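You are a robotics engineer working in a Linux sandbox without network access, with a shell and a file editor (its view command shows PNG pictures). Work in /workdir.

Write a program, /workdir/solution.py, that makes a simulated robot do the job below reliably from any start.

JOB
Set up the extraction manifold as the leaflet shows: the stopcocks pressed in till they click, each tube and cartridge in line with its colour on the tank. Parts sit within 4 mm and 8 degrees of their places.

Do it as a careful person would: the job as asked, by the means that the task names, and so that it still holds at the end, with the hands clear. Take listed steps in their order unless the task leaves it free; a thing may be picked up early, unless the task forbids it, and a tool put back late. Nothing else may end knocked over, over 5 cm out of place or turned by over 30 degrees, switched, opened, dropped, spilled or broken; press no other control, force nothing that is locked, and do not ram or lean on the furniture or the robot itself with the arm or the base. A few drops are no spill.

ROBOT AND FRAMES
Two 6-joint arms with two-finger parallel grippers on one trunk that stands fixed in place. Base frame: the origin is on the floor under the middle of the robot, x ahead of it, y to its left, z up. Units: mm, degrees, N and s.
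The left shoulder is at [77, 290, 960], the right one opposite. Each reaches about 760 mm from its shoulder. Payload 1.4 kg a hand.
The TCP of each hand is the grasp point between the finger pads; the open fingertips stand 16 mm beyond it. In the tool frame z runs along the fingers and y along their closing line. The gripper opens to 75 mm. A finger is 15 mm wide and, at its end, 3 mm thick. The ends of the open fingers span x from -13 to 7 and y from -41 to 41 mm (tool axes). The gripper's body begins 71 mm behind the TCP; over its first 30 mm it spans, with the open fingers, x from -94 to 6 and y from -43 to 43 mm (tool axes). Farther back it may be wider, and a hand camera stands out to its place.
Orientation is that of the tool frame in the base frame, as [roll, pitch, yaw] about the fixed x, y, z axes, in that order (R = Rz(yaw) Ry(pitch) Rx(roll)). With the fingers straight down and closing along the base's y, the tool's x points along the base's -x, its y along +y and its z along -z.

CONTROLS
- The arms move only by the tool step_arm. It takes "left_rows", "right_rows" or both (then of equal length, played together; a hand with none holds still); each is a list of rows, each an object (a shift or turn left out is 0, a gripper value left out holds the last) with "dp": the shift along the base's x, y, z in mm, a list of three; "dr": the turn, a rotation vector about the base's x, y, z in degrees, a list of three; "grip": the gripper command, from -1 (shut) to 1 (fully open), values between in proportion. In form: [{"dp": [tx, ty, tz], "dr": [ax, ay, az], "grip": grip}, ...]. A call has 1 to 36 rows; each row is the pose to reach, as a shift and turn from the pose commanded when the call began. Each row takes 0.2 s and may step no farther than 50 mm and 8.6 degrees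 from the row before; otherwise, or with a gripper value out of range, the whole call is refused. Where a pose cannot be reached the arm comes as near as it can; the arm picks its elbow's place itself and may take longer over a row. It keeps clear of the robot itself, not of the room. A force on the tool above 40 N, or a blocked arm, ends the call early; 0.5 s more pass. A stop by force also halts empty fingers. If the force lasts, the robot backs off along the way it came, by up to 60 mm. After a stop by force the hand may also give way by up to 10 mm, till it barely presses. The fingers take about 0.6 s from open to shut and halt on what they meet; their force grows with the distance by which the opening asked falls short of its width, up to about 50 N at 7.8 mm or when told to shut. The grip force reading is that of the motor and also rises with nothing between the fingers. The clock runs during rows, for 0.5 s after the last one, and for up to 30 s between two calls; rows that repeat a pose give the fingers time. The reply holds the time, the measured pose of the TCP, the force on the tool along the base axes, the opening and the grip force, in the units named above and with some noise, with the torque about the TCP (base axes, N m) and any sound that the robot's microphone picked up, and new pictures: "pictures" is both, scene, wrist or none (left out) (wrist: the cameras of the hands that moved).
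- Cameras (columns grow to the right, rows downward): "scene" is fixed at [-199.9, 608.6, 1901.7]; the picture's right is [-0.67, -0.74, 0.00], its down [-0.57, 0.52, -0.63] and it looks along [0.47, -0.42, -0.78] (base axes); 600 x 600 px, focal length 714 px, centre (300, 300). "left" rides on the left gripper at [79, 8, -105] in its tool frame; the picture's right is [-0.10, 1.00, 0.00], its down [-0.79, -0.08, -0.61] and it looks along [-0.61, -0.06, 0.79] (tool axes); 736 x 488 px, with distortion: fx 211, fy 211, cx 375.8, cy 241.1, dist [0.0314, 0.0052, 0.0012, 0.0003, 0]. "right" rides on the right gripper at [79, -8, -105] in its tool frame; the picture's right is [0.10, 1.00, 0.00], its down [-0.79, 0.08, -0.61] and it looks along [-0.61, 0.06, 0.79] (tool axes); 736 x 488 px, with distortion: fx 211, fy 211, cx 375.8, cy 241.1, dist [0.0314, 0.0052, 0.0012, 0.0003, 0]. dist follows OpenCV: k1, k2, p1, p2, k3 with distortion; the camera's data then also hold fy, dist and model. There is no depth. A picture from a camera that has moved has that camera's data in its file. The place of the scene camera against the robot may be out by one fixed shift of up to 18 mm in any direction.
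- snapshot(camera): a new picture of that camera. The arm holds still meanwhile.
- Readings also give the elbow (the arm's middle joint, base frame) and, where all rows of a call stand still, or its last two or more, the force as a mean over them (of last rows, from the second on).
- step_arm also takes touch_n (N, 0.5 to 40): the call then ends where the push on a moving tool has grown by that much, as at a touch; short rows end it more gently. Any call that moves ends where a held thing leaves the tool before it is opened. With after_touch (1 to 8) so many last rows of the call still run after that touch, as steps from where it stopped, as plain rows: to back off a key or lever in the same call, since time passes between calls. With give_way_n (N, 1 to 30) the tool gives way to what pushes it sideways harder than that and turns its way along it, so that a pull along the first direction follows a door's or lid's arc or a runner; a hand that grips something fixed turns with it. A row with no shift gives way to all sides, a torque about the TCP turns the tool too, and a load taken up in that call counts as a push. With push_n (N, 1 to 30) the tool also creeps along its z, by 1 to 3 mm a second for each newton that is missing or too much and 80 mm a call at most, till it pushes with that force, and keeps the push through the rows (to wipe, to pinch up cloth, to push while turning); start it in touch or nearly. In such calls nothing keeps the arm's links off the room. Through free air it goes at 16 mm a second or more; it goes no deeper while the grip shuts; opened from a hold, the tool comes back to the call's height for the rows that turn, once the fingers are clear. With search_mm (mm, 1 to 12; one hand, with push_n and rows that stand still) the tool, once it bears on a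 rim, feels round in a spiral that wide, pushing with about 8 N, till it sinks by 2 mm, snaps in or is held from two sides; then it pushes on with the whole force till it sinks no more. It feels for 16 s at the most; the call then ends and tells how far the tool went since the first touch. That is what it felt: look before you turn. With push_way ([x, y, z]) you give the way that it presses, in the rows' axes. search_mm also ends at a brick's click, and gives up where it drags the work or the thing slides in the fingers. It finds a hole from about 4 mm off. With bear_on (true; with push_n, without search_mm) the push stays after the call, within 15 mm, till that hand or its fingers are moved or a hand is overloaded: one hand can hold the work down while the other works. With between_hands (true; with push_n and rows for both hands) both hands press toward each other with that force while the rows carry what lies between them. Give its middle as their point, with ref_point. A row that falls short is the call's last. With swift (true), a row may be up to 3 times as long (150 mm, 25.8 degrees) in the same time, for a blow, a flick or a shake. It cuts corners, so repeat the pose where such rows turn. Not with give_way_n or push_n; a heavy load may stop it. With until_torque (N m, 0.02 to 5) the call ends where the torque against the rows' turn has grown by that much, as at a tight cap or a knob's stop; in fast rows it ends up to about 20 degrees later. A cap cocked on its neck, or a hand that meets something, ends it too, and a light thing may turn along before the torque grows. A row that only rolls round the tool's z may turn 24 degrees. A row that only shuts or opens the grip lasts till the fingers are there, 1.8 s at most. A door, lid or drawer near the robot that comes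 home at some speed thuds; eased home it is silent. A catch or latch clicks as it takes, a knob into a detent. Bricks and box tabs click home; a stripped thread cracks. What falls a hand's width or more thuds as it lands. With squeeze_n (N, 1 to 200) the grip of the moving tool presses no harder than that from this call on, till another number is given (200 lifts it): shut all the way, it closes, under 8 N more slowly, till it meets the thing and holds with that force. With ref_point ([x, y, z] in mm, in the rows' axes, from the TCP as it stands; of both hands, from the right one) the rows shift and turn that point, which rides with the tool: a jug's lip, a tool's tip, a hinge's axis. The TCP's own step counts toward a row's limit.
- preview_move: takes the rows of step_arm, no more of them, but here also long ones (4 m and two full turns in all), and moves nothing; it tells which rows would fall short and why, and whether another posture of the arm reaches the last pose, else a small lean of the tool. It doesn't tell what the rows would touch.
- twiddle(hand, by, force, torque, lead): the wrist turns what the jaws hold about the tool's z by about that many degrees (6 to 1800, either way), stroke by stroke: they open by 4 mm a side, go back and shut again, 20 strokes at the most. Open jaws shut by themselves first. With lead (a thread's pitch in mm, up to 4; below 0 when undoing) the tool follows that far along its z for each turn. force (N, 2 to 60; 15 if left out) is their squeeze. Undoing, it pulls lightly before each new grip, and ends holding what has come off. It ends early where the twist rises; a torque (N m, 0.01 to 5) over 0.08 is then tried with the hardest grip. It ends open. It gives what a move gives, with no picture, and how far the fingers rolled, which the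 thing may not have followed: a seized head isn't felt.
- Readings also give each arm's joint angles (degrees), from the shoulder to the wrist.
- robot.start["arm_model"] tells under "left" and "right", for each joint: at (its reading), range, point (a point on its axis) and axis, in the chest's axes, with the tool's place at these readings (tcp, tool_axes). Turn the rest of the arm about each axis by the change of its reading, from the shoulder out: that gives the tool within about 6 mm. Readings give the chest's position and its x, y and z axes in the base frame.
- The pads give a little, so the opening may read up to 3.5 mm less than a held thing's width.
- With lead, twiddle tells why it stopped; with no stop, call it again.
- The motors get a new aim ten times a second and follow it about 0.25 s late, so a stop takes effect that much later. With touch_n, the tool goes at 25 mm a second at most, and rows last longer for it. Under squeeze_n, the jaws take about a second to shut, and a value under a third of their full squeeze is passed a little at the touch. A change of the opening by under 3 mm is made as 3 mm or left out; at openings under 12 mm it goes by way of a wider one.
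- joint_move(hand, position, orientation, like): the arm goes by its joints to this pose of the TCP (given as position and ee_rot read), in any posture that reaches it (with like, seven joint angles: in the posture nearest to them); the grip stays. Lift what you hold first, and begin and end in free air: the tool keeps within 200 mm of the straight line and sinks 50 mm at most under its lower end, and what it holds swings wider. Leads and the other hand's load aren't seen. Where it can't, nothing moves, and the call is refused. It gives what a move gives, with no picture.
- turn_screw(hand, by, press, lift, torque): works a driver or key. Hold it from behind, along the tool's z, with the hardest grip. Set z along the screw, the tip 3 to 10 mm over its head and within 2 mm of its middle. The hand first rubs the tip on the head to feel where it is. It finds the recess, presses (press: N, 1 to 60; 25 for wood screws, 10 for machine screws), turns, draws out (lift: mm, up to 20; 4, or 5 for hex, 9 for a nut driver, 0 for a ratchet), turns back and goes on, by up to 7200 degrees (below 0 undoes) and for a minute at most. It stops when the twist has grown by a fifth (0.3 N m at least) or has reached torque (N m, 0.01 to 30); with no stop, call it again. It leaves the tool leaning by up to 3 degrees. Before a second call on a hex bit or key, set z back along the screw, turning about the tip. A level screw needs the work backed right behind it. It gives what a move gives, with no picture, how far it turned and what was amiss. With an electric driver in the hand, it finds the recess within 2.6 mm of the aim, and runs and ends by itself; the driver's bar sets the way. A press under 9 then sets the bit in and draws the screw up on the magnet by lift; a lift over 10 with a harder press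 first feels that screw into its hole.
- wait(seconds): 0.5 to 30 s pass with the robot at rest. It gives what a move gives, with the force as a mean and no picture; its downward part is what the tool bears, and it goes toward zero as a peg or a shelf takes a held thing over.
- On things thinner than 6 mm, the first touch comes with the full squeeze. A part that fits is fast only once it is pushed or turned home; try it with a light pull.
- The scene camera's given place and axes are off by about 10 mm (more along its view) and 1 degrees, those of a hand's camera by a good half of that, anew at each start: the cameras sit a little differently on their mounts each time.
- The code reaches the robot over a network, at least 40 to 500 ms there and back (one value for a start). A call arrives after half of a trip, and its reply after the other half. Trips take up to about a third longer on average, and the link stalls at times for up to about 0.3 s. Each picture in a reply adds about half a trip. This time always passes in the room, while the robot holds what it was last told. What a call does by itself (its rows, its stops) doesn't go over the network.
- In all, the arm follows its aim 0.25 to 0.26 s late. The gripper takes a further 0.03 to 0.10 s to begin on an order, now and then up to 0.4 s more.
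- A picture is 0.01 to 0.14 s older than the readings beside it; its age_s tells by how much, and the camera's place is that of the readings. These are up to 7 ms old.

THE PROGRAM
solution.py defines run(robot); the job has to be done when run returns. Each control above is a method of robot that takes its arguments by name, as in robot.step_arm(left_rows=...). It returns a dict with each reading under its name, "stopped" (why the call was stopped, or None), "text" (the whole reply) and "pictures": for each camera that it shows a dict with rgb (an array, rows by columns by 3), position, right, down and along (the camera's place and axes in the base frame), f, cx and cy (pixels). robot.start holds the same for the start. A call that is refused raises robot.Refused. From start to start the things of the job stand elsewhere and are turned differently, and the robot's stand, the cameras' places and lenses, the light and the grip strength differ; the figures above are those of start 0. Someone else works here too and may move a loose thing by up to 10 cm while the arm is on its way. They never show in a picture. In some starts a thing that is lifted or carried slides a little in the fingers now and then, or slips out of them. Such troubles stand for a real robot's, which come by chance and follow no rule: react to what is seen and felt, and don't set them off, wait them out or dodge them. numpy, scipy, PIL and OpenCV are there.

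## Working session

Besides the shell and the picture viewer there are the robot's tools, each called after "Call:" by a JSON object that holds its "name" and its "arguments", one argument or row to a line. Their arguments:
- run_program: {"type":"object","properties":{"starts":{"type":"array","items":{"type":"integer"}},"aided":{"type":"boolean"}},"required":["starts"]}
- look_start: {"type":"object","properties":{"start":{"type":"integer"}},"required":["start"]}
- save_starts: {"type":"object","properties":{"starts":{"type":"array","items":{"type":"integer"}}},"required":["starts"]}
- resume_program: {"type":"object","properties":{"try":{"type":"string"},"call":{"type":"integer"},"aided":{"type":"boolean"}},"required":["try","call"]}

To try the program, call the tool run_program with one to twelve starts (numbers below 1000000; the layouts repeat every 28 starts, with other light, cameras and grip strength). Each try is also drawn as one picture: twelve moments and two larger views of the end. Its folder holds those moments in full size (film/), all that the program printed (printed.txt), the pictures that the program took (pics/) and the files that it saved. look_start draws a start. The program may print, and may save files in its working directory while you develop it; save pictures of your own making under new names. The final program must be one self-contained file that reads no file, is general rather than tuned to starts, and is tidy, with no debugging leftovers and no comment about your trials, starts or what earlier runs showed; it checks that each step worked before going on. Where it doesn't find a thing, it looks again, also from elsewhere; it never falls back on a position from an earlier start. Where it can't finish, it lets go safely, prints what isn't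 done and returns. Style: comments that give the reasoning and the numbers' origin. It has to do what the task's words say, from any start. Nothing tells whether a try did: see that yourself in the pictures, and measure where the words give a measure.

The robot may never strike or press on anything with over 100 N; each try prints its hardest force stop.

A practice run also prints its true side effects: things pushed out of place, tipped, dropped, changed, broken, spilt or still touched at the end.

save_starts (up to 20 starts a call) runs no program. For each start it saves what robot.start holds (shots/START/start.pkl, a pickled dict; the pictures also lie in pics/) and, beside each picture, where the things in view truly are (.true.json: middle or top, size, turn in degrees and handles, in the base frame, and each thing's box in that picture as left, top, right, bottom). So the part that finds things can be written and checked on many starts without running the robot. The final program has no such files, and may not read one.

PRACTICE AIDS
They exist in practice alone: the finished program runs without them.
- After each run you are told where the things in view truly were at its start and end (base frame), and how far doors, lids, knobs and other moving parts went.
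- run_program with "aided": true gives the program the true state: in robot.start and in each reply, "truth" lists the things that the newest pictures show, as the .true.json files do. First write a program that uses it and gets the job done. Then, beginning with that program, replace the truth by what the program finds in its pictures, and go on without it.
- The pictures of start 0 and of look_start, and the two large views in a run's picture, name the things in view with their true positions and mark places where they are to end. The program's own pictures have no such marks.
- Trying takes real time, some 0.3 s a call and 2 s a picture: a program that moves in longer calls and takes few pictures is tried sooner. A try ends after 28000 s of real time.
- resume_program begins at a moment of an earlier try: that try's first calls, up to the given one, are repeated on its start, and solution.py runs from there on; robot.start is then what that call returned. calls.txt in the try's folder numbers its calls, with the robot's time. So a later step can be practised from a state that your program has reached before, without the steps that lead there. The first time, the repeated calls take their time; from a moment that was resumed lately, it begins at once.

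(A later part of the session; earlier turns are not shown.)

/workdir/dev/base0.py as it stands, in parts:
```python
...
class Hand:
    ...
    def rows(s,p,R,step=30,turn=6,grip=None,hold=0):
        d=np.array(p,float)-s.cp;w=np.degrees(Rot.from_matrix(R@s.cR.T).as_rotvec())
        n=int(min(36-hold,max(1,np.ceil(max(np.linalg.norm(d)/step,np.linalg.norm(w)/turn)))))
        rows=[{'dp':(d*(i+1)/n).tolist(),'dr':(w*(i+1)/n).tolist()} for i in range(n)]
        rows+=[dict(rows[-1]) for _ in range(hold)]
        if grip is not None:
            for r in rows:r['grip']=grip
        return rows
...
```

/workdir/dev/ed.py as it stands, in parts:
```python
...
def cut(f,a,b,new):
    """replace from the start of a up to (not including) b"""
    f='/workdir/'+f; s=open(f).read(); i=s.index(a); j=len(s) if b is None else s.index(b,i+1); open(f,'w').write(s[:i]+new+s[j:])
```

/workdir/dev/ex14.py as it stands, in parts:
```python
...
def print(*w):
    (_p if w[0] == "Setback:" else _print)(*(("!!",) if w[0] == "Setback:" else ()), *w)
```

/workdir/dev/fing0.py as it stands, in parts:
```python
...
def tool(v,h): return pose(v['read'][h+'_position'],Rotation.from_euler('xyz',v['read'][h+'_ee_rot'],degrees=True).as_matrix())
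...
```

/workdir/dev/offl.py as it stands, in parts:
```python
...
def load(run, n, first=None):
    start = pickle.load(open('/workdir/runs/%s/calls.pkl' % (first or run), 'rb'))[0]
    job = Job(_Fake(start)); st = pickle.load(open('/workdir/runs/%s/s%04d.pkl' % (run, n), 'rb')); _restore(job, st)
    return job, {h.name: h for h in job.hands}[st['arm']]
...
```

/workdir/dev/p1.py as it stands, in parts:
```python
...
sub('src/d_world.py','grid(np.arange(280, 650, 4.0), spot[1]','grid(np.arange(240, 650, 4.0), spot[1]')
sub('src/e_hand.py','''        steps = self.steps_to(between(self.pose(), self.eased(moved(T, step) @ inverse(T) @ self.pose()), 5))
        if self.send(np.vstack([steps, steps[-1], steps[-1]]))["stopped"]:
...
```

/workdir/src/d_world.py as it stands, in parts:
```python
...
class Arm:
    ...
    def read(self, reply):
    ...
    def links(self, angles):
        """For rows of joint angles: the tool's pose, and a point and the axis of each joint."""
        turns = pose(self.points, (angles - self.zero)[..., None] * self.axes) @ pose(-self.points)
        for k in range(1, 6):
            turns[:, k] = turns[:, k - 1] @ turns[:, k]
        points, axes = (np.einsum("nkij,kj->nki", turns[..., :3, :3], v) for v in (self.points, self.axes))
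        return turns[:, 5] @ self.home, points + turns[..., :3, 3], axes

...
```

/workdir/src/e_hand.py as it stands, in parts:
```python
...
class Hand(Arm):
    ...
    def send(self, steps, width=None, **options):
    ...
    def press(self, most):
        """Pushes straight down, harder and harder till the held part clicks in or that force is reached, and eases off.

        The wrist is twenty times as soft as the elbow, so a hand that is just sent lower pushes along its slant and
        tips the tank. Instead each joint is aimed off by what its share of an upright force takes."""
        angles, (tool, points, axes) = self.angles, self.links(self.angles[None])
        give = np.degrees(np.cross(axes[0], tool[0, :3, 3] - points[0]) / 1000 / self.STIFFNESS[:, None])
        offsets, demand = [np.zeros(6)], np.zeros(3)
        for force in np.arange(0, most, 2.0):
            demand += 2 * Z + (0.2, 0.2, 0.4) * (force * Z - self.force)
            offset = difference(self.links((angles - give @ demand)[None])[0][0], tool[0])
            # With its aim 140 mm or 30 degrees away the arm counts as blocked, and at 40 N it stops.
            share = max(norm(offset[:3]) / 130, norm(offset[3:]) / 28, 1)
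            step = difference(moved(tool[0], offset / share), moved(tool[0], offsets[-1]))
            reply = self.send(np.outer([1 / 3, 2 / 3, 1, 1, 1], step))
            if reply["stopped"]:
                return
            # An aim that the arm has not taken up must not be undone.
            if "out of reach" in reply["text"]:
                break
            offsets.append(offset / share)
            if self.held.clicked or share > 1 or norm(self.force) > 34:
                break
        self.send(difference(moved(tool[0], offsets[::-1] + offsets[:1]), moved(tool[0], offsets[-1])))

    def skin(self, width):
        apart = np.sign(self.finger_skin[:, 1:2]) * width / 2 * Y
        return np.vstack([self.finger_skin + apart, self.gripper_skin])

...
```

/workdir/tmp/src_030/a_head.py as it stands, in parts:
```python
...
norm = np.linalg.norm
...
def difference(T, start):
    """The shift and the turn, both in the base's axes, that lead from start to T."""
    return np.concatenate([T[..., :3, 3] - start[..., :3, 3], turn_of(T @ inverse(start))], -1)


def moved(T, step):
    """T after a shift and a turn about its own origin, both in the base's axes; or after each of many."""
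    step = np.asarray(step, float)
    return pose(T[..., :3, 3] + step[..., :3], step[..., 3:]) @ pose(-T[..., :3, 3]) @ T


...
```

```bash
cd /workdir/runs/031_start12; awk '$1>=690 && $1<=760' log.txt | cut -c1-200 | head -120; ls v07*.jpg | tr '\n' ' '
```

```text
690   look l jump [ 0.1 -0.1  0. ] tank 0.97 tube B 1.00 rack 0.39 lid 0.93 tube 0.96 stopc 0.89
690   follow stopcock [(21, 16), (18, 15)] [-0.3 -0.1  0.1 -0.1  0.1  0. ]
691     step r 3 [ 0.3  0.2 -1.1] [-0.1 -0.   0. ]  -> [559.4, 15.0, 914.8] F [-3.3, -1.7, 1.1] w 11.3 56.9 
691 * lower stopcock 0.8 [-0.3  0.5  1.3 -0.   0.1  0. ] [-1.1 -0.8  1.8]
692     step r 5 [-4.7 -3.1 -6.5] [-0.9  1.5 -0.1]  -> [559.3, 14.8, 913.9] F [-2.5, -1.6, 2.6] w 11.3 56.9 
693     step r 5 [-7.7 -4.7 -9.3] [-1.4  2.3 -0.1]  -> [559.1, 14.3, 913.0] F [1.6, 0.9, 7.4] w 11.3 56.8 
694     step r 5 [-1.1 -1.2 -2. ] [-0.3  0.4 -0.1]  -> [558.5, 15.1, 913.0] F [-2.0, -2.7, 5.5] w 11.3 57.4 
695     step r 5 [-8.  -5.4 -9.4] [-1.5  2.4 -0.1]  -> [557.5, 14.7, 911.5] F [2.2, 0.7, 10.7] w 11.3 56.9 
696     step r 5 [-1.4 -1.  -2. ] [-0.3  0.4 -0. ]  -> [557.8, 13.3, 911.0] F [1.8, 0.7, 10.2] w 11.3 56.6 
697     step r 5 [-3.8 -2.6 -4.6] [-0.7  1.1 -0.1]  -> [557.4, 13.4, 909.7] F [1.3, 1.0, 13.2] w 11.3 56.9 
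698     step r 5 [-5.  -3.6 -5.6] [-1.   1.4 -0.1]  -> [556.9, 13.5, 909.0] F [-1.3, -1.2, 12.5] w 11.3 56.6 
699     step r 5 [-7.  -4.3 -6.8] [-1.2  1.9 -0.1]  -> [556.7, 13.0, 908.0] F [-1.7, -0.8, 15.7] w 11.3 57.1 
700     step r 5 [-8.4 -5.4 -7.5] [-1.4  2.2 -0.1]  -> [554.2, 12.3, 905.0] F [1.1, 1.0, 17.1] w 11.3 57.2 
701     step r 5 [-6.4 -3.7 -5.7] [-1.   1.7 -0. ]  -> [553.7, 12.2, 904.1] F [1.9, 0.9, 20.5] w 11.3 56.8 
702     step r 5 [-4.8 -3.2 -4.3] [-0.8  1.2 -0.1]  -> [554.5, 10.8, 903.3] F [2.2, 1.0, 22.9] w 11.3 56.7 
703     step r 5 [-6.9 -4.1 -5.5] [-1.   1.7 -0. ]  -> [552.9, 11.8, 900.2] F [0.2, 0.2, 21.0] w 11.3 56.9 
704     step r 5 [-10.7  -7.4  -7.7] [-1.8  2.7 -0.1]  -> [552.2, 10.9, 897.0] F [6.2, 3.6, 22.4] w 11.3 57.4 
705     step r 5 [-8.  -5.  -6.1] [-1.3  2.  -0.1]  -> [551.3, 10.7, 894.6] F [1.1, 0.6, 25.1] w 11.3 56.7 ('EXTRA', {'heard': 'snap'})
706     step r 16 [83.9 54.8 82.8] [ 14.6 -22.9   1. ]  -> [626.3, 49.0, 942.9] F [-6.9, -6.8, -3.0] w 10.9 57.0 
706 * press True 25.1 [-6.9 -6.8 -3. ]
707     step r 2 [0. 0. 0.] [0. 0. 0.]  -> [636.4, 63.6, 973.7] F [2.5, 1.7, -0.3] w 27.9 0.0 
708     step r 7 [-29.  -24.9  11.2] [-0.1  0.   0. ]  -> [606.9, 39.7, 985.9] F [3.3, 2.4, -1.1] w 27.9 0.1 
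708 * release lid [-0.8  0.2 -0.9 -0.2 -0.3  0. ] rack [-0.7 -0.6 -0.3 -0.2 -0.3  0. ] real 2476 cpu 327
709   look r jump [ 1.6 -0.9  0.7] lid 0.31 stopc 0.00
710   look l jump [ 0.   0.  -0.2] tank 0.00 tube B 1.00 rack 0.16 lid 0.07 tube 0.96 stopc 0.00
710 !! Setback: the stopcock is not where it should be
711     step r 21 [-236.6 -474.4   15.7] [-14.   43.5 -40.3]  -> [370.5, -432.6, 1004.5] F [-2.2, 0.6, -1.2] w 27.9 0.0 
712     step l 4 [-36.2 -59.6 -39.3] [-4.7 19.7  0.9]  -> [472.5, 103.0, 930.7] F [-4.7, 2.7, -1.2] w 75.0 0.0 
713 * search l stopcock False [560.1  10.8 875.2] -89.7
713 * search l stopcock False [560.   11.  876.6] -140.8
713   look l jump [0.4 0.7 0.2] finge 0.74 tank 0.00 tube B 1.00 cartrB 1.00 rack 0.13 lid 0.11 tube 0.93 stopc 0.00
714     step l 4 [-19.7  27.9  67.5] [  1.5 -14.7 -14.9]  -> [451.7, 128.7, 995.2] F [-0.6, 0.5, -0.2] w 75.0 0.0 
715 * search l stopcock False [560.1  10.8 875.2] -89.7
715 * search l stopcock False [560.   11.1 876.6] -140.9
715   look l jump [-0.4 -0.  -0.3] finge 0.97 tank 0.00 tube B 1.00 rack 0.14 lid 0.07 tube 0.94 stopc 0.00 cartr 0.94
716     step l 13 [-79.2 298.7   3.5] [ 0.1 -0.7 -0.6]  -> [372.8, 429.3, 1000.5] F [-2.2, -1.2, -1.4] w 75.0 0.0 
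717     step r 15 [101.2 356.7 -72.1] [  4.5  13.4 -14.5]  -> [471.5, -77.5, 933.3] F [-4.7, -2.9, -2.1] w 75.0 0.0 
718 * search r stopcock False [560.1  10.9 875.2] -89.7
718 * search r stopcock False [560.   11.1 876.5] -140.9
718   look r jump [ 0.2 -0.5  0.4] finge 1.00 tank 0.00 cartrB 0.99 rack 0.09 lid 0.09 tube 0.00 stopc 0.00 cartr 0.78
719     step r 4 [-18.3 -30.2  71. ] [ -2.7 -15.2  13.9]  -> [452.2, -108.2, 1001.6] F [3.0, 1.8, 1.3] w 75.0 0.1 
720 * search r stopcock False [559.9  10.9 875.2] -89.7
720 * search r stopcock False [559.9  11.2 876.6] -140.9
720   look r jump [-0.1 -0.3 -0.1] finge 0.94 tank 0.00 cartrB 0.97 rack 0.11 lid 0.10 tube 0.00 stopc 0.00 cartr 0.78
720 !! Setback: the stopcock is not found
721     step r 14 [ -80.4 -326.8    0.2] [-2.3  1.3  0.4]  -> [372.4, -435.6, 1003.6] F [-1.0, 1.5, -1.8] w 75.0 0.0 
722     step l 15 [  98.7 -327.6  -71.6] [-1.6 15.8 15.2]  -> [470.6, 101.4, 929.5] F [-4.9, 2.5, -1.5] w 75.0 0.0 
723 * search l stopcock False [560.   10.9 875.2] -89.7
723 * search l stopcock False [559.9  11.2 876.6] -140.9
723   look l jump [-0.2 -0.2  0.4] finge 0.93 tank 0.00 tube B 1.00 cartrB 1.00 rack 0.10 lid 0.10 tube 0.94 stopc 0.00
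724     step l 4 [-17.9  30.9  68.8] [  2.1 -15.1 -14.1]  -> [453.7, 131.7, 995.5] F [2.8, -2.2, 1.7] w 75.0 0.2 
725 * search l stopcock False [560.   10.9 875.2] -89.7
725 * search l stopcock False [559.9  11.2 876.6] -140.9
725   look l jump [-0.3 -0.5 -0.3] finge 0.96 tank 0.00 tube B 1.00 rack 0.13 lid 0.09 tube 0.93 stopc 0.00 cartr 0.89
726     step l 13 [-81.1 296.2   3.3] [-0.4 -0.7 -1.1]  -> [373.1, 429.0, 1000.6] F [-2.6, -0.2, -1.9] w 75.0 0.0 
727     step r 15 [ 98.5 359.3 -71. ] [  4.7  13.3 -14.6]  -> [471.0, -75.6, 933.9] F [-4.1, -2.7, -1.9] w 75.0 0.1 
728 * search r stopcock False [560.   10.9 875.2] -89.7
728 * search r stopcock False [559.9  11.2 876.6] -140.9
728   look r jump [ 0.3 -0.3  0.3] finge 1.00 tank 0.00 tube B 1.00 cartrB 0.97 rack 0.10 lid 0.10 tube 0.00 stopc 0.00 cartr 0.83
729     step r 4 [-17.8 -31.9  70.7] [ -2.7 -14.7  13.9]  -> [452.0, -106.7, 1001.6] F [3.1, 1.9, 1.9] w 75.0 0.1 
730 * search r stopcock False [559.9  10.9 875.2] -89.7
730 * search r stopcock False [559.9  11.2 876.6] -140.9
730   look r jump [-0.1 -0.3 -0.1] finge 0.96 tank 0.00 cartrB 0.98 rack 0.11 lid 0.07 tube 0.00 stopc 0.00 cartr 0.78
730 !! Setback: the stopcock is not found
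731     step r 14 [ -80.1 -328.4    0.3] [-2.1  1.2  0.4]  -> [372.1, -435.8, 1003.7] F [-2.2, 1.7, -1.7] w 75.0 0.1 
732     step l 15 [  98.8 -327.   -71.8] [-1.6 15.7 15. ]  -> [471.9, 100.0, 929.7] F [-5.3, 3.1, -0.6] w 75.0 0.0 
733 * search l stopcock False [559.9  11.  875.2] -89.7
733 * search l stopcock False [559.9  11.2 876.6] -140.9
733   look l jump [-0.  -0.2  0.2] finge 0.77 tank 0.00 tube B 1.00 cartrB 1.00 rack 0.12 lid 0.11 tube 0.93 stopc 0.00
734     step l 4 [-19.3  31.9  68.4] [  2.  -14.8 -14.4]  -> [451.8, 133.1, 995.4] F [3.7, -1.1, 1.5] w 75.0 0.0 
735 * search l stopcock False [559.9  10.9 875.3] -89.7
735 * search l stopcock False [559.9  11.2 876.6] -140.9
735   look l jump [-0.4 -0.6 -0.1] finge 0.97 tank 0.00 tube B 1.00 rack 0.14 lid 0.08 tube 0.94 stopc 0.00 cartr 0.88
736     step l 13 [-78.7 294.8   3.1] [-0.5 -0.5 -0.6]  -> [373.6, 428.0, 1000.7] F [-0.7, -1.0, -1.1] w 75.0 0.1 
737     step r 15 [ 99.  360.3 -71.3] [  4.7  13.3 -14.8]  -> [472.1, -75.5, 933.0] F [-4.9, -2.7, -0.8] w 75.0 0.1 
738 * search r stopcock False [559.9  11.  875.3] -89.7
738 * search r stopcock False [559.9  11.2 876.6] -140.9
738   look r jump [0.2 0.3 0.1] finge 1.00 tank 0.00 cartrB 0.99 rack 0.10 lid 0.10 tube 0.00 stopc 0.00 cartr 0.83
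739     step r 4 [-19.3 -32.   71.6] [ -3.  -14.8  13.7]  -> [452.0, -106.6, 1002.2] F [2.9, 1.8, 0.4] w 75.0 0.1 
740 * search r stopcock False [560.   11.  875.3] -89.7
740 * search r stopcock False [559.9  11.2 876.6] -140.9
740   look r jump [-0.2 -0.5  0. ] finge 0.94 tank 0.00 cartrB 1.00 rack 0.06 lid 0.08 tube 0.00 stopc 0.00 cartr 0.78
740 !! Setback: the stopcock is not found
740 !! FAILED stopcock the stopcock is not found
741     step r 14 [ -80.1 -328.6   -0.5] [-2.1  1.4  0.8]  -> [373.0, -436.2, 1003.8] F [-2.2, 2.0, -2.3] w 75.0 0.1 
741 * plan cartridge 23 right (130, 70) seat fall 0 room [8. 8.] slack [360.5  45. ]
742     step r 10 [  48.6  193.7 -140.5] [ -1.8 -40.5 -13. ]  -> [420.2, -241.3, 862.7] F [-0.6, -0.4, 2.0] w 35.9 0.1 
743   look r jump [ 0.2 -1.1  0.1] tank 0.27 cartrB 1.00 rack 0.22 lid 0.09 tube 0.00 stopc 0.00 cartr 1.00
744     step r 4 [ 1.1 -0.3 -5.2] [ 0.  -0.4 -0.5]  -> [421.0, -242.4, 856.4] F [-0.7, -0.3, 1.5] w 35.9 0.0 
745     step r 6 [  0.1   0.8 -30.7] [ 0.1 -0.5 -0.3]  -> [422.0, -241.1, 825.5] F [1.1, 0.3, 1.7] w 35.9 0.0 
746   look r jump [ 0.2 -0.5  0.1] tank 0.00 cartrB 0.50 rack 0.28 lid 0.20 tube 0.00 stopc 0.50 cartr 0.96
747     step r 2 [0. 0. 0.] [0. 0. 0.] {'squeeze_n': 6} -> [422.3, -242.1, 826.6] F [-0.5, 0.5, 0.5] w 18.9 10.3 
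748     step r 2 [0. 0. 0.] [0. 0. 0.] {'squeeze_n': 20} -> [422.3, -242.2, 826.6] F [0.9, 1.0, 1.3] w 18.5 17.0 
749   look r jump [-0.3  0.9  0. ] tank 0.00 cartrB 0.51 rack 0.21 lid 0.21 tube 0.00 stopc 0.55 cartr 0.97
749   follow cartridge [(34, 27)] [-0.2 -0.   0.7  0.   0.1 -0.1]
749 !! Setback: the tank is not where it should be
750     step r 4 [ 0.9 -0.7 84.7] [ 0. -0. -0.]  -> [421.9, -242.9, 910.9] F [0.4, -0.3, -2.6] w 18.5 16.9 
751     step r 5 [ -25.8 -107.6   51.5] [ 0.8 22.9  7.6]  -> [398.4, -349.1, 963.5] F [-2.5, 0.5, -2.2] w 29.4 0.0 ('EXTRA', {'heard': 'thud'})
752     step r 2 [0. 0. 0.] [0. 0. 0.]  -> [398.5, -349.1, 963.6] F [-2.1, -0.5, -1.1] w 29.4 0.0 
752 * dropped cartridge 23 [ 375.2 -344.8  888.5]
753     step r 2 [0. 0. 0.] [0. 0. 0.]  -> [397.7, -348.1, 963.4] F [1.2, 0.1, 0.5] w 0.0 0.0 
753 !! Setback: the cartridge has slipped out of the fingers
754     step r 4 [-25.7 -87.3  38.6] [ 1.1 19.1  5.9]  -> [372.7, -437.3, 1002.2] F [-2.1, 1.7, -1.8] w 0.0 0.0 
755     step l 15 [  73.1 -352.2  -31.9] [ 0.3 10.5  0.1]  -> [445.4, 74.7, 968.5] F [-3.4, 2.8, -1.9] w 75.0 0.0 
756 * search l tank True [603.1  97.5 741. ] -75.4
756   look l jump [-0.3  0.1  0.4] finge 0.96 tube B 1.00 cartrB 0.97 tube 0.94 cartr 0.85
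757     step l 5 [ 25.8  90.7 -40.1] [-0.1  5.  15.6]  -> [470.8, 166.8, 930.0] F [1.6, -0.9, 1.3] w 75.0 0.1 
758 * search l tank True [602.8  97.2 741.3] -75.5
758   look l jump [0.  0.3 0. ] finge 0.99 tube B 1.00 tube 0.96
759     step l 12 [-98.5 260.2  68.9] [  0.8 -15.2 -15.2]  -> [373.4, 427.0, 996.7] F [-0.2, 0.0, -1.5] w 75.0 0.1 
760     step r 5 [  3.5  90.3 -83.2] [ 0.5 30.  -0.2]  -> [375.5, -345.6, 917.7] F [-3.2, 0.4, -0.9] w 74.8 0.1 
v0709.jpg v0710.jpg v0713.jpg v0715.jpg v0718.jpg v0720.jpg v0723.jpg v0725.jpg v0728.jpg v0730.jpg v0733.jpg v0735.jpg v0738.jpg v0740.jpg v0743.jpg v0746.jpg v0749.jpg v0756.jpg v0758.jpg v0761.jpg v0763.jpg v0765.jpg v0767.jpg v0769.jpg v0771.jpg v0775.jpg v0783.jpg v0785.jpg v0787.jpg v0789.jpg v0791.jpg v0793.jpg v0797.jpg 
```

```bash
cd /workdir/runs/031_start12; python - <<'E'
import pickle
st,calls=pickle.load(open('calls.pkl','rb'))
for n in (691,692,703,704,705,706,707):
    c=calls[n-1]; r=c[2]
    print(n, r['stopped'], {k:v for k,v in r.items() if k.startswith('right') or k.startswith('stop')})
    t=r['text']
    print('   TEXT:', [l for l in t.split('\n') if not l.startswith(('left_','right_','chest'))][:8])
E
cat printed.txt | tail -20; grep -n -i -E "^ ?70[3-7]" calls.txt | cut -c1-250
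```

```text
691 None {'stopped': None, 'right_position': [559.4, 15.0, 914.8], 'right_ee_rot': [-170.5, 50.7, -129.1], 'right_force': [-3.3, -1.7, 1.1], 'right_mean force': [-1.08, -0.85, 1.76], 'right_wrist_torque': [0.06, 0.0, 0.02], 'right_width': 11.3, 'right_finger_force': 56.9, 'right_joint angles': [31.6, 39.1, 0.0, 79.7, 10.0, 84.4, -12.2], 'right_elbow': [219.1, -202.2, 1164.9], "right joints allow a turn about the tool's z of": [130.0, -100.0]}
   TEXT: ['time_s: 1392.9', "right joints allow a turn about the tool's z of: [130.0, -100.0]"]
692 None {'stopped': None, 'right_position': [559.3, 14.8, 913.9], 'right_ee_rot': [-170.7, 50.8, -129.3], 'right_force': [-2.5, -1.6, 2.6], 'right_mean force': [-2.81, -1.71, 2.68], 'right_wrist_torque': [0.05, 0.02, -0.01], 'right_width': 11.3, 'right_finger_force': 56.9, 'right_joint angles': [31.5, 39.1, 0.0, 79.9, 9.7, 84.4, -12.0], 'right_elbow': [219.1, -202.2, 1164.9], "right joints allow a turn about the tool's z of": [130.0, -100.0]}
   TEXT: ['time_s: 1394.6', "right joints allow a turn about the tool's z of: [130.0, -100.0]"]
703 None {'stopped': None, 'right_position': [552.9, 11.8, 900.2], 'right_ee_rot': [-172.1, 48.7, -130.6], 'right_force': [0.2, 0.2, 21.0], 'right_mean force': [1.37, 0.23, 21.21], 'right_wrist_torque': [0.13, -0.09, 0.03], 'right_width': 11.3, 'right_finger_force': 56.9, 'right_joint angles': [31.6, 39.7, 0.0, 80.7, 10.6, 84.4, -11.7], 'right_elbow': [220.9, -200.9, 1163.0], "right joints allow a turn about the tool's z of": [130.0, -110.0]}
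   TEXT: ['time_s: 1413.3', "right joints allow a turn about the tool's z of: [130.0, -110.0]"]
704 None {'stopped': None, 'right_position': [552.2, 10.9, 897.0], 'right_ee_rot': [-172.3, 48.4, -130.7], 'right_force': [6.2, 3.6, 22.4], 'right_mean force': [5.7, 3.9, 22.29], 'right_wrist_torque': [0.16, -0.12, 0.03], 'right_width': 11.3, 'right_finger_force': 57.4, 'right_joint angles': [31.5, 39.9, 0.0, 81.0, 10.6, 84.3, -11.7], 'right_elbow': [220.9, -200.9, 1163.0], "right joints allow a turn about the tool's z of": [130.0, -110.0]}
   TEXT: ['time_s: 1415.0', "right joints allow a turn about the tool's z of: [130.0, -110.0]"]
705 None {'stopped': None, 'right_position': [551.3, 10.7, 894.6], 'right_ee_rot': [-172.6, 48.1, -130.9], 'right_force': [1.1, 0.6, 25.1], 'right_mean force': [2.15, 1.5, 24.67], 'right_wrist_torque': [0.21, -0.14, -0.01], 'right_width': 11.3, 'right_finger_force': 56.7, 'right_joint angles': [31.5, 40.0, 0.0, 81.2, 10.5, 84.3, -11.6], 'right_elbow': [221.9, -200.9, 1161.9], "right joints allow a turn about the tool's z of": [130.0, -110.0]}
   TEXT: ['time_s: 1416.7', "right joints allow a turn about the tool's z of: [130.0, -110.0]", 'heard: snap']
706 None {'stopped': None, 'right_position': [626.3, 49.0, 942.9], 'right_ee_rot': [-155.0, 65.0, -115.9], 'right_force': [-6.9, -6.8, -3.0], 'right_wrist_torque': [-0.38, 0.07, 0.06], 'right_width': 10.9, 'right_finger_force': 57.0, 'right_joint angles': [31.2, 47.8, 0.0, 70.4, -5.5, 84.9, -13.3], 'right_elbow': [244.2, -188.0, 1137.0], "right joints allow a turn about the tool's z of": [130.0, -100.0]}
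   TEXT: ['time_s: 1421.1', "right joints allow a turn about the tool's z of: [130.0, -100.0]"]
707 None {'stopped': None, 'right_position': [636.4, 63.6, 973.7], 'right_ee_rot': [-146.4, 72.0, -106.8], 'right_force': [2.5, 1.7, -0.3], 'right_mean force': [-0.53, -0.99, -1.06], 'right_wrist_torque': [-0.08, 0.02, -0.01], 'right_width': 27.9, 'right_finger_force': 0.0, 'right_joint angles': [31.4, 47.7, 0.0, 69.7, -12.4, 83.4, -12.0], 'right_elbow': [244.0, -188.0, 1137.9], "right joints allow a turn about the tool's z of": [130.0, -100.0]}
   TEXT: ['time_s: 1422.5', "right joints allow a turn about the tool's z of: [130.0, -100.0]"]
165 RECOVERED tube
282 RECOVERED tube
439 RECOVERED stopcock
594 RECOVERED stopcock
740 FAILED stopcock the stopcock is not found
890 RECOVERED cartridge
918 FAILED cartridge the cartridge or its place is out of reach
real 3200
703:703 1413.3 s step_arm
704:704 1415.0 s step_arm
705:705 1416.7 s step_arm
706:706 1421.1 s step_arm
707:707 1422.5 s step_arm
```

```bash
cd /workdir/runs; cat > ../dev/t70.py <<'E'
import pickle,glob,re,numpy as np,sys
np.set_printoptions(precision=1,suppress=True,linewidth=200)
out=[]
for d in sorted(glob.glob('/workdir/runs/0[23]*_start*')):
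    try: st,calls=pickle.load(open(d+'/calls.pkl','rb')); log=open(d+'/log.txt').read()
    except Exception: continue
    for m in re.finditer(r'^(\d+) \* press (True|False)',log,re.M):
        n=int(m.group(1)); c=calls[n-1]; h='left' if 'left_rows' in c[1] else 'right'; rows=c[1][h+'_rows']
        if len(rows)==5 and rows[-1]==rows[-2] and rows[-2]==rows[-3]: out.append((d[-14:],n,'no undo',c[2]['stopped'])); continue
        k=len(rows)-2
        s=np.array(calls[n-2-k][2][h+'_position']); e=np.array(c[2][h+'_position']); last=np.array(calls[n-2][2][h+'_position'])
        out.append((d[-14:],n,round(np.linalg.norm(rows[-1]['dp'])),round(np.linalg.norm(rows[-1]['dr']),1),round(np.linalg.norm(e-s),1),e-s,m.group(2),calls[n-2][2][h+'_force'],calls[n-2][2][h+'_wrist_torque']))
print(len(out))
for o in out:
    if o[2]=='no undo': print(o)
o2=[o for o in out if o[2]!='no undo']
o2.sort(key=lambda o:-o[4])
for o in o2[:12]: print(*o)
print()
o2.sort(key=lambda o:-o[2])
for o in o2[:40]: print(*o)
E
python ../dev/t70.py
```

```text
428
('ns/020_start58', 544, 'no undo', 'stopped in row 5 (left hand): the arm was blocked; the commanded pose is now the measured one')
('uns/031_start7', 691, 'no undo', 'stopped in row 5 (right hand): the arm was blocked; the commanded pose is now the measured one')
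ns/031_start12 706 130 27.2 80.1 [66.9 34.  28.1] True [1.1, 0.6, 25.1] [0.21, -0.14, -0.01]
ns/025_start12 407 115 28.0 61.3 [ 50.  -11.4  33.6] False [1.4, -1.3, 9.8] [-0.02, 0.0, -0.02]
s/028_start209 480 130 27.4 5.4 [-2.8 -2.  -4.1] True [5.3, 5.3, 23.1] [0.1, -0.22, -0.05]
s/021_start112 739 110 23.8 3.0 [ 1.3 -2.6 -0.7] True [1.3, 0.4, 26.4] [0.08, -0.35, -0.01]
s/028_start204 948 113 26.1 2.8 [-2.5 -0.4 -1.3] False [-1.9, -0.1, 35.1] [0.24, -0.64, 0.05]
s/028_start204 1003 111 24.5 2.8 [-1.4  1.3 -2.1] False [5.8, -3.5, 35.6] [0.22, -0.34, 0.01]
s/030_start213 743 130 27.9 2.8 [ 0.2 -0.5 -2.7] False [6.6, -4.3, 24.5] [0.0, 0.0, 0.02]
s/026_start162 501 130 26.5 2.7 [ 0.7 -0.1  2.6] False [4.3, 5.3, 21.2] [0.03, -0.21, -0.01]
s/028_start204 806 117 25.9 2.7 [-2.1  0.4 -1.7] False [-0.5, 0.3, 33.9] [0.28, -0.4, 0.17]
s/021_start122 462 107 21.9 2.6 [-2.  -1.  -1.3] True [1.1, 1.3, 20.6] [0.11, -0.15, -0.03]
s/030_start215 468 96 20.2 2.6 [-1.4  1.9 -1.2] True [3.0, 3.1, 21.7] [0.02, -0.14, -0.03]
s/028_start204 857 106 24.1 2.5 [-1.5  0.4 -2. ] False [-1.0, 0.7, 33.6] [0.31, -0.49, -0.06]

ns/031_start12 706 130 27.2 80.1 [66.9 34.  28.1] True [1.1, 0.6, 25.1] [0.21, -0.14, -0.01]
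s/028_start209 480 130 27.4 5.4 [-2.8 -2.  -4.1] True [5.3, 5.3, 23.1] [0.1, -0.22, -0.05]
s/030_start213 743 130 27.9 2.8 [ 0.2 -0.5 -2.7] False [6.6, -4.3, 24.5] [0.0, 0.0, 0.02]
s/026_start162 501 130 26.5 2.7 [ 0.7 -0.1  2.6] False [4.3, 5.3, 21.2] [0.03, -0.21, -0.01]
s/030_start221 480 130 26.8 2.4 [-1.9  1.3  0.6] False [4.7, 4.8, 21.9] [0.05, -0.11, -0.03]
s/026_start143 540 130 27.8 2.3 [-0.8 -2.1 -0.6] False [5.6, 3.3, 22.0] [0.11, -0.29, -0.01]
uns/029_start3 804 130 27.7 2.3 [ 0.3  0.6 -2.2] False [7.2, 4.0, 21.2] [0.03, -0.02, 0.02]
s/030_start223 692 130 27.6 2.3 [-1.7 -0.5 -1.5] True [5.4, 5.2, 26.7] [0.1, -0.21, 0.0]
s/030_start213 598 130 27.5 2.2 [-0.1 -2.2 -0.3] False [5.5, 3.6, 23.2] [0.09, -0.19, -0.05]
ns/020_start68 943 130 27.7 2.0 [-1.1  1.3 -1.1] True [4.1, 3.8, 27.8] [0.04, -0.45, 0.06]
s/021_start124 501 130 27.3 2.0 [ 1.6 -1.2 -0.3] False [3.3, 2.0, 21.6] [0.19, -0.27, -0.04]
s/021_start130 518 130 27.5 2.0 [-1.  -1.4 -1.1] True [6.1, 4.0, 21.5] [0.01, -0.25, 0.0]
s/028_start204 456 130 26.8 2.0 [1.3 1.4 0.6] False [5.0, 4.7, 23.0] [0.1, -0.19, -0.01]
s/028_start203 526 130 26.9 1.9 [ 1.4 -1.2  0.3] False [3.8, 2.8, 21.5] [0.19, -0.31, -0.05]
s/021_start112 494 130 27.1 1.8 [-1.  -1.2 -0.9] False [2.6, 2.0, 21.3] [0.15, -0.23, -0.02]
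s/028_start202 645 130 27.5 1.8 [-0.2 -0.5 -1.7] True [3.1, 1.1, 24.0] [-0.11, -0.14, 0.03]
s/028_start208 505 130 27.3 1.4 [0.3 1.4 0. ] False [2.9, 1.9, 21.4] [0.22, -0.27, -0.01]
s/028_start211 460 130 27.8 1.4 [ 0.8 -1.1 -0.4] False [4.3, 3.4, 22.5] [0.23, -0.33, -0.02]
ns/020_start71 595 130 27.7 1.3 [-0.3 -0.1 -1.3] True [7.1, 4.7, 26.0] [0.01, -0.25, -0.04]
s/026_start141 552 130 27.0 1.3 [ 1.3 -0.1 -0.2] False [2.4, 0.7, 20.4] [0.21, -0.3, 0.04]
s/028_start202 507 130 27.6 1.3 [-0.8 -0.6 -0.9] True [6.4, -2.2, 25.0] [-0.11, -0.23, -0.02]
s/021_start112 580 130 27.4 1.2 [ 0.2 -0.7 -1. ] True [5.9, 4.1, 23.8] [-0.03, -0.19, 0.02]
s/026_start156 488 130 26.7 1.2 [-1.   0.6  0. ] False [2.7, 0.4, 20.7] [0.21, -0.27, 0.01]
s/026_start165 470 130 27.0 1.2 [-0.5 -1.  -0.3] False [1.8, 3.4, 21.2] [0.09, -0.22, 0.01]
s/028_start202 554 130 27.3 1.2 [-0.4  1.1 -0.4] False [1.9, 0.3, 22.8] [0.1, -0.29, 0.02]
ns/020_start60 406 130 27.6 1.1 [ 0.  -1.1 -0.1] False [4.4, 5.1, 23.9] [0.11, -0.27, -0.05]
ns/020_start83 528 130 27.5 1.1 [-0.2  1.  -0.4] False [5.5, 6.6, 22.7] [0.05, -0.19, 0.03]
ns/020_start74 789 130 27.7 1.0 [-0.3 -0.3 -0.9] True [5.9, 3.3, 26.1] [0.03, -0.16, 0.04]
s/026_start145 482 130 27.5 1.0 [-0.5 -0.8 -0.3] False [5.5, 5.3, 23.5] [0.17, -0.23, 0.03]
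ns/020_start58 629 130 27.3 0.9 [ 0.6  0.6 -0.3] False [5.8, 4.1, 25.6] [0.11, -0.19, -0.02]
ns/020_start62 609 130 27.9 0.9 [-0.7 -0.4 -0.4] False [7.1, 2.9, 24.4] [0.11, -0.24, 0.03]
s/021_start116 590 130 27.5 0.9 [0.5 0.6 0.4] False [4.5, 4.6, 23.1] [0.13, -0.27, -0.02]
s/030_start221 583 130 27.9 0.9 [-0.4  0.2 -0.8] False [3.8, 2.0, 22.0] [0.07, -0.24, -0.03]
ns/020_start73 466 130 26.8 0.8 [-0.3 -0.5  0.6] False [6.2, 5.5, 20.7] [0.09, -0.18, -0.07]
s/026_start140 582 130 27.2 0.8 [-0.7  0.3  0.2] False [3.8, 2.4, 23.8] [0.01, -0.26, -0.01]
s/030_start212 800 130 27.7 0.8 [-0.4 -0.7  0. ] False [4.5, 3.3, 23.6] [0.23, -0.32, -0.01]
ns/020_start62 468 130 27.4 0.7 [-0.4 -0.2 -0.5] False [6.4, -4.3, 22.6] [-0.09, -0.19, 0.03]
s/021_start119 487 130 26.7 0.7 [ 0.6  0.3 -0.1] False [6.0, 4.8, 19.6] [0.16, -0.26, -0.02]
s/026_start144 435 130 27.3 0.7 [ 0.7 -0.1 -0.1] False [0.7, 0.9, 25.9] [0.15, -0.3, -0.05]
s/026_start152 531 130 27.0 0.7 [-0.1  0.7  0. ] False [1.3, 0.4, 21.2] [0.18, -0.23, -0.02]
```

```bash
cd /workdir/runs; cat > ../dev/t71.py <<'E'
import pickle,glob,re,numpy as np,sys
from scipy.spatial.transform import Rotation as R
np.set_printoptions(precision=1,suppress=True,linewidth=200)
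out=[]
for d in sorted(glob.glob('/workdir/runs/0[23]*_start*')):
    try: st,calls=pickle.load(open(d+'/calls.pkl','rb')); log=open(d+'/log.txt').read()
    except Exception: continue
    for m in re.finditer(r'^(\d+) \* press (True|False)',log,re.M):
        n=int(m.group(1)); c=calls[n-1]; h='left' if 'left_rows' in c[1] else 'right'; rows=c[1][h+'_rows']
        if len(rows)==5 and rows[-1]==rows[-2] and rows[-2]==rows[-3]: continue
        k=len(rows)-2
        if np.linalg.norm(rows[-1]['dp'])<110: continue
        s=calls[n-2-k][2]; last=calls[n-2][2]; 
        # assume the aim at the start is the reading; tell the sag too
        aim=np.array(s[h+'_position'])-rows[-1]['dp']; Ra=R.from_rotvec(rows[-1]['dr'],degrees=True).inv()*R.from_euler('xyz',s[h+'_ee_rot'],degrees=True)
        e=np.linalg.norm(np.array(c[2][h+'_position'])-s[h+'_position'])
        out.append((d[-14:],n,h[0],round(e),round(np.linalg.norm(aim-last[h+'_position']),1),round(np.degrees((Ra*R.from_euler('xyz',last[h+'_ee_rot'],degrees=True).inv()).magnitude()),1),np.array(last[h+'_joint angles']),m.group(2),last[h+'_force'],round(last['time_s']-calls[n-3][2]['time_s'],1),round(c[2]['time_s']-last['time_s']-0.2*len(rows),1)))
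out.sort(key=lambda o:-o[4])
print(len(out))
for i,o in enumerate(out):
    if i<8 or o[3]>10: print(i,*o)
out.sort(key=lambda o:o[6][4])
for i,o in enumerate(out[:10]): print(i,*o)
E
python ../dev/t71.py
```

```text
125
0 s/030_start218 510 r 0 115.2 25.0 [44.8 47.   0.  71.6  7.5 99.2 11.1] False [6.4, 5.1, 20.6] 1.9 0.9
1 s/021_start119 487 r 1 114.6 25.2 [41.  51.5  0.  64.1 13.2 93.7  3.6] False [6.0, 4.8, 19.6] 1.6 0.6
2 s/030_start214 486 r 0 114.3 24.7 [ 41.4  51.    0.   63.5  11.3 100.7   7.5] False [5.7, 4.4, 21.6] 1.7 0.6
3 s/028_start204 456 r 2 113.8 24.4 [43.8 49.8  0.  66.3 10.2 95.7 -0.4] False [5.0, 4.7, 23.0] 1.6 0.6
4 s/026_start162 501 r 3 113.7 24.3 [45.  47.3  0.  70.7  9.  99.9 12. ] False [4.3, 5.3, 21.2] 1.9 0.8
5 s/030_start213 503 r 1 113.6 24.6 [42.5 51.9  0.  63.1  8.5 95.1  5.7] False [2.0, 1.4, 21.2] 1.8 1.0
6 ns/020_start73 466 r 1 113.1 24.2 [42.7 51.   0.  64.2  8.7 96.7  7.2] False [6.2, 5.5, 20.7] 1.7 0.7
7 s/026_start141 552 r 1 113.0 24.3 [ 43.5  48.4   0.   69.7   9.7 102.6   4.8] False [2.4, 0.7, 20.4] 1.6 0.7
40 ns/025_start12 407 l 61 110.8 27.0 [ 40.5  56.8   0.   48.2  47.  139.1  53.5] False [1.4, -1.3, 9.8] 1.0 -0.1
46 ns/031_start12 706 r 80 110.5 24.3 [ 31.5  40.    0.   81.2  10.5  84.3 -11.6] True [1.1, 0.6, 25.1] 1.7 1.2
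0 s/028_start207 575 r 2 100.8 21.5 [ 44.8  42.9   0.   85.   -7.5 109.2  10. ] True [6.3, 5.7, 17.9] 1.7 0.8
1 ns/020_start62 468 l 1 110.2 24.7 [17.6 29.3  0.  99.4  1.8 85.2 -3.5] False [6.4, -4.3, 22.6] 1.7 0.7
2 s/026_start142 548 l 2 100.5 21.9 [19.6 30.4  0.  98.3  4.  87.3 -3.7] True [4.2, -1.6, 23.1] 1.9 0.9
3 s/030_start218 510 r 0 115.2 25.0 [44.8 47.   0.  71.6  7.5 99.2 11.1] False [6.4, 5.1, 20.6] 1.9 0.9
4 s/026_start156 488 r 1 111.6 23.9 [44.8 47.2  0.  70.8  7.9 96.9  3.5] False [2.7, 0.4, 20.7] 1.8 0.8
5 s/030_start213 503 r 1 113.6 24.6 [42.5 51.9  0.  63.1  8.5 95.1  5.7] False [2.0, 1.4, 21.2] 1.8 1.0
6 ns/020_start73 466 r 1 113.1 24.2 [42.7 51.   0.  64.2  8.7 96.7  7.2] False [6.2, 5.5, 20.7] 1.7 0.7
7 s/026_start162 501 r 3 113.7 24.3 [45.  47.3  0.  70.7  9.  99.9 12. ] False [4.3, 5.3, 21.2] 1.9 0.8
8 s/028_start202 507 l 1 112.3 25.0 [18.  31.5  0.  93.4  9.6 85.6 -5.5] True [6.4, -2.2, 25.0] 1.9 0.7
9 s/026_start141 552 r 1 113.0 24.3 [ 43.5  48.4   0.   69.7   9.7 102.6   4.8] False [2.4, 0.7, 20.4] 1.6 0.7
```

```bash
cd /workdir/runs/031_start12; python - <<'E'
import pickle,numpy as np
st,calls=pickle.load(open('calls.pkl','rb'))
print(calls[704][2]['text']); print(calls[705][2]['text']); print(calls[705][1]); print(st['arm_model']['right']['range'])
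E
ls film; python - <<'E'
import glob
print(open('/workdir/runs/031_start12/calls.txt').read()[:300])
E
```

```text
time_s: 1416.7
left_position: [508.1, 161.3, 968.6]
left_ee_rot: [-180.0, 34.4, -165.7]
left_force: [-0.8, 1.1, 0.6]
left_mean force: [-0.06, 0.25, 0.05]
left_wrist_torque: [-0.04, -0.01, -0.03]
left_width: 25.4
left_finger_force: 0.1
left_joint angles: [21.3, 25.3, 0.0, 79.3, 46.3, 109.3, 30.6]
left_elbow: [183.8, 251.9, 1198.9]
right_position: [551.3, 10.7, 894.6]
right_ee_rot: [-172.6, 48.1, -130.9]
right_force: [1.1, 0.6, 25.1]
right_mean force: [2.15, 1.5, 24.67]
right_wrist_torque: [0.21, -0.14, -0.01]
right_width: 11.3
right_finger_force: 56.7
right_joint angles: [31.5, 40.0, 0.0, 81.2, 10.5, 84.3, -11.6]
right_elbow: [221.9, -200.9, 1161.9]
right joints allow a turn about the tool's z of: [130.0, -110.0]
chest position: [-0.4, 0.2, 960.2]
chest axes: [[1.0, 0.0, 0.0004], [0.0, 1.0, 0.0], [-0.0004, 0.0, 1.0]]
heard: snap
time_s: 1421.1
left_position: [508.1, 161.3, 968.6]
left_ee_rot: [-180.0, 34.4, -165.7]
left_force: [0.1, 0.1, -0.5]
left_wrist_torque: [0.02, -0.02, -0.02]
left_width: 25.4
left_finger_force: 0.1
left_joint angles: [21.3, 25.3, 0.0, 79.3, 46.3, 109.2, 30.6]
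left_elbow: [183.8, 251.9, 1198.9]
right_position: [626.3, 49.0, 942.9]
right_ee_rot: [-155.0, 65.0, -115.9]
right_force: [-6.9, -6.8, -3.0]
right_wrist_torque: [-0.38, 0.07, 0.06]
right_width: 10.9
right_finger_force: 57.0
right_joint angles: [31.2, 47.8, 0.0, 70.4, -5.5, 84.9, -13.3]
right_elbow: [244.2, -188.0, 1137.0]
right joints allow a turn about the tool's z of: [130.0, -100.0]
chest position: [-0.1, 0.1, 960.2]
chest axes: [[1.0, 0.0, 0.0], [0.0, 1.0, 0.0001], [0.0, -0.0001, 1.0]]
{'right_rows': [{'dp': [0.0, 0.0, 0.0], 'dr': [6.704165822981665e-16, -2.5504332493586e-15, 5.496122768292564e-15]}, {'dp': [8.027640182584037, 5.034817332630325, 6.053863608666688], 'dr': [1.260496510652654, -1.9676774782449653, 0.050895157845572095]}, {'dp': [18.759815769619934, 12.412292461681318, 13.788246415790582], 'dr': [3.074193539078814, -4.642091944205277, 0.19201968323955448]}, {'dp': [25.672110410842663, 16.51319609022596, 19.2449723163885], 'dr': [4.119701005885999, -6.3917756366466705, 0.23334506482987613]}, {'dp': [30.458410210829015, 19.693050075464043, 23.522647950372175], 'dr': [4.935190897021919, -7.629791013449637, 0.28820500990719883]}, {'dp': [36.81695976751661, 23.435496899369582, 29.17878993349416], 'dr': [5.917697576240516, -9.287124339132431, 0.32483196709629475]}, {'dp': [45.21864349819674, 28.80319178287243, 36.666803382479316], 'dr': [7.311506537339688, -11.520349738059286, 0.41883889667128255]}, {'dp': [52.19574194449041, 33.133986179912654, 43.50244580925528], 'dr': [8.47106756457869, -13.421823417718668, 0.4860845717317089]}, {'dp': [57.202087581991634, 36.72643904002814, 49.11128261147951], 'dr': [9.436049779619427, -14.836315695500753, 0.5792481299235616]}, {'dp': [60.98097816125977, 39.29427473265082, 53.69841270180257], 'dr': [10.151032283986845, -15.92526838944754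, 0.636040480996987]}, {'dp': [62.38482222433407, 40.30494766405218, 55.696390054165704], 'dr': [10.440873591653784, -16.342510280753736, 0.6610830029407937]}, {'dp': [70.40528149883727, 45.74034155593267, 65.07150560262949], 'dr': [11.95401514732086, -18.70516283442124, 0.7961574419367354]}, {'dp': [71.49454996720061, 46.961567136177564, 67.05417192462573], 'dr': [12.289885970766507, -19.065750861478886, 0.8608226747897109]}, {'dp': [79.14645500793796, 51.64371163732994, 76.36684170342585], 'dr': [13.661859380728096, -21.39553838436803, 0.9477528218522226]}, {'dp': [83.88453993911645, 54.76556777952203, 82.84996406148503], 'dr': [14.596984507039524, -22.905326802196566, 1.025472185414227]}, {'dp': [83.88453993911645, 54.76556777952203, 82.84996406148503], 'dr': [14.596984507039524, -22.905326802196566, 1.025472185414227]}]}
[[-148.0, 173.0], [-88.0, 118.0], [0.0, 0.0], [2.0, 175.0], [-88.0, 88.0], [2.0, 178.0], [-118.0, 118.0]]
00_0s.png
01_52s.png
02_104s.png
03_152s.png
04_279s.png
05_440s.png
06_693s.png
07_901s.png
08_1110s.png
09_1300s.png
10_1600s.png
11_1933s.png
1 2.5 s step_arm
2 3.4 s step_arm
3 4.6 s step_arm
4 9.9 s step_arm
5 10.8 s step_arm
6 15.9 s step_arm
7 16.8 s step_arm
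8 21.1 s step_arm
9 22.0 s step_arm
10 26.5 s step_arm
11 28.7 s step_arm
12 29.6 s step_arm
13 30.6 s step_arm
14 35.3 s step_arm
15 36.2 s step_arm
16 41.1 s step_arm
17 42.0 s
```

```bash
cd /workdir; cp -r src tmp/src_031; cd dev; PYTHONPATH=. python - <<'E'
from ed import *
import os; os.chdir('/workdir')
cut('src/e_hand.py','        offsets, demand = [np.zeros(6)], np.zeros(3)\n','    def skin(self, width):','''        aims, demand = [tool[0]] * 3, np.zeros(3)
        for force in np.arange(0, most, 2.0):
            demand += 2 * Z + (0.2, 0.2, 0.4) * (force * Z - self.force)
            offset = difference(self.links((angles - give @ demand)[None])[0][0], tool[0])
            # With its aim 140 mm or 30 degrees away the arm counts as blocked, and at 40 N it stops.
            share = max(norm(offset[:3]) / 130, norm(offset[3:]) / 28, 1)
            aim = moved(tool[0], offset / share)
            reply = self.send(np.outer([1 / 3, 2 / 3, 1, 1, 1], difference(aim, aims[-1])))
            if reply["stopped"]:
                return
            # An aim that the arm has not taken up must not be undone.
            if "out of reach" in reply["text"]:
                break
            aims.append(aim)
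            if self.held.clicked or share > 1 or norm(self.force) > 34:
                break
        # Between two calls a blocked arm gives up its aim unannounced; undoing that aim would drag the tank along.
        # So the first two steps back are a trial: an aim that is still 70 mm away has to push with well over 8 N.
        aims = np.array(aims[::-1])
        self.send(difference(aims[[1, 2, 2]], aims[0]))
        if self.force[2] > 8 or norm(difference(aims[2], tool[0])[:3]) < 70:
            self.send(difference(aims[2:], aims[2]))

''')
E
sed -n '/def press/,/def skin/p' ../src/e_hand.py; cat ed.py
```

```text
    def press(self, most):
        """Pushes straight down, harder and harder till the held part clicks in or that force is reached, and eases off.

        The wrist is twenty times as soft as the elbow, so a hand that is just sent lower pushes along its slant and
        tips the tank. Instead each joint is aimed off by what its share of an upright force takes."""
        angles, (tool, points, axes) = self.angles, self.links(self.angles[None])
        give = np.degrees(np.cross(axes[0], tool[0, :3, 3] - points[0]) / 1000 / self.STIFFNESS[:, None])
        aims, demand = [tool[0]] * 3, np.zeros(3)
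        for force in np.arange(0, most, 2.0):
            demand += 2 * Z + (0.2, 0.2, 0.4) * (force * Z - self.force)
            offset = difference(self.links((angles - give @ demand)[None])[0][0], tool[0])
            # With its aim 140 mm or 30 degrees away the arm counts as blocked, and at 40 N it stops.
            share = max(norm(offset[:3]) / 130, norm(offset[3:]) / 28, 1)
            aim = moved(tool[0], offset / share)
            reply = self.send(np.outer([1 / 3, 2 / 3, 1, 1, 1], difference(aim, aims[-1])))
            if reply["stopped"]:
                return
            # An aim that the arm has not taken up must not be undone.
            if "out of reach" in reply["text"]:
                break
            aims.append(aim)
            if self.held.clicked or share > 1 or norm(self.force) > 34:
                break
        # Between two calls a blocked arm gives up its aim unannounced; undoing that aim would drag the tank along.
        # So the first two steps back are a trial: an aim that is still 70 mm away has to push with well over 8 N.
        aims = np.array(aims[::-1])
        self.send(difference(aims[[1, 2, 2]], aims[0]))
        if self.force[2] > 8 or norm(difference(aims[2], tool[0])[:3]) < 70:
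            self.send(difference(aims[2:], aims[2]))

    def skin(self, width):
def sub(f,a,b,n=1):
    f='/workdir/'+f; s=open(f).read(); assert s.count(a)>=1,(f,a); assert n==0 or s.count(a)==1,('many',a); open(f,'w').write(s.replace(a,b))
def cut(f,a,b,new):
    """replace from the start of a up to (not including) b"""
    f='/workdir/'+f; s=open(f).read(); i=s.index(a); j=len(s) if b is None else s.index(b,i+1); open(f,'w').write(s[:i]+new+s[j:])
```

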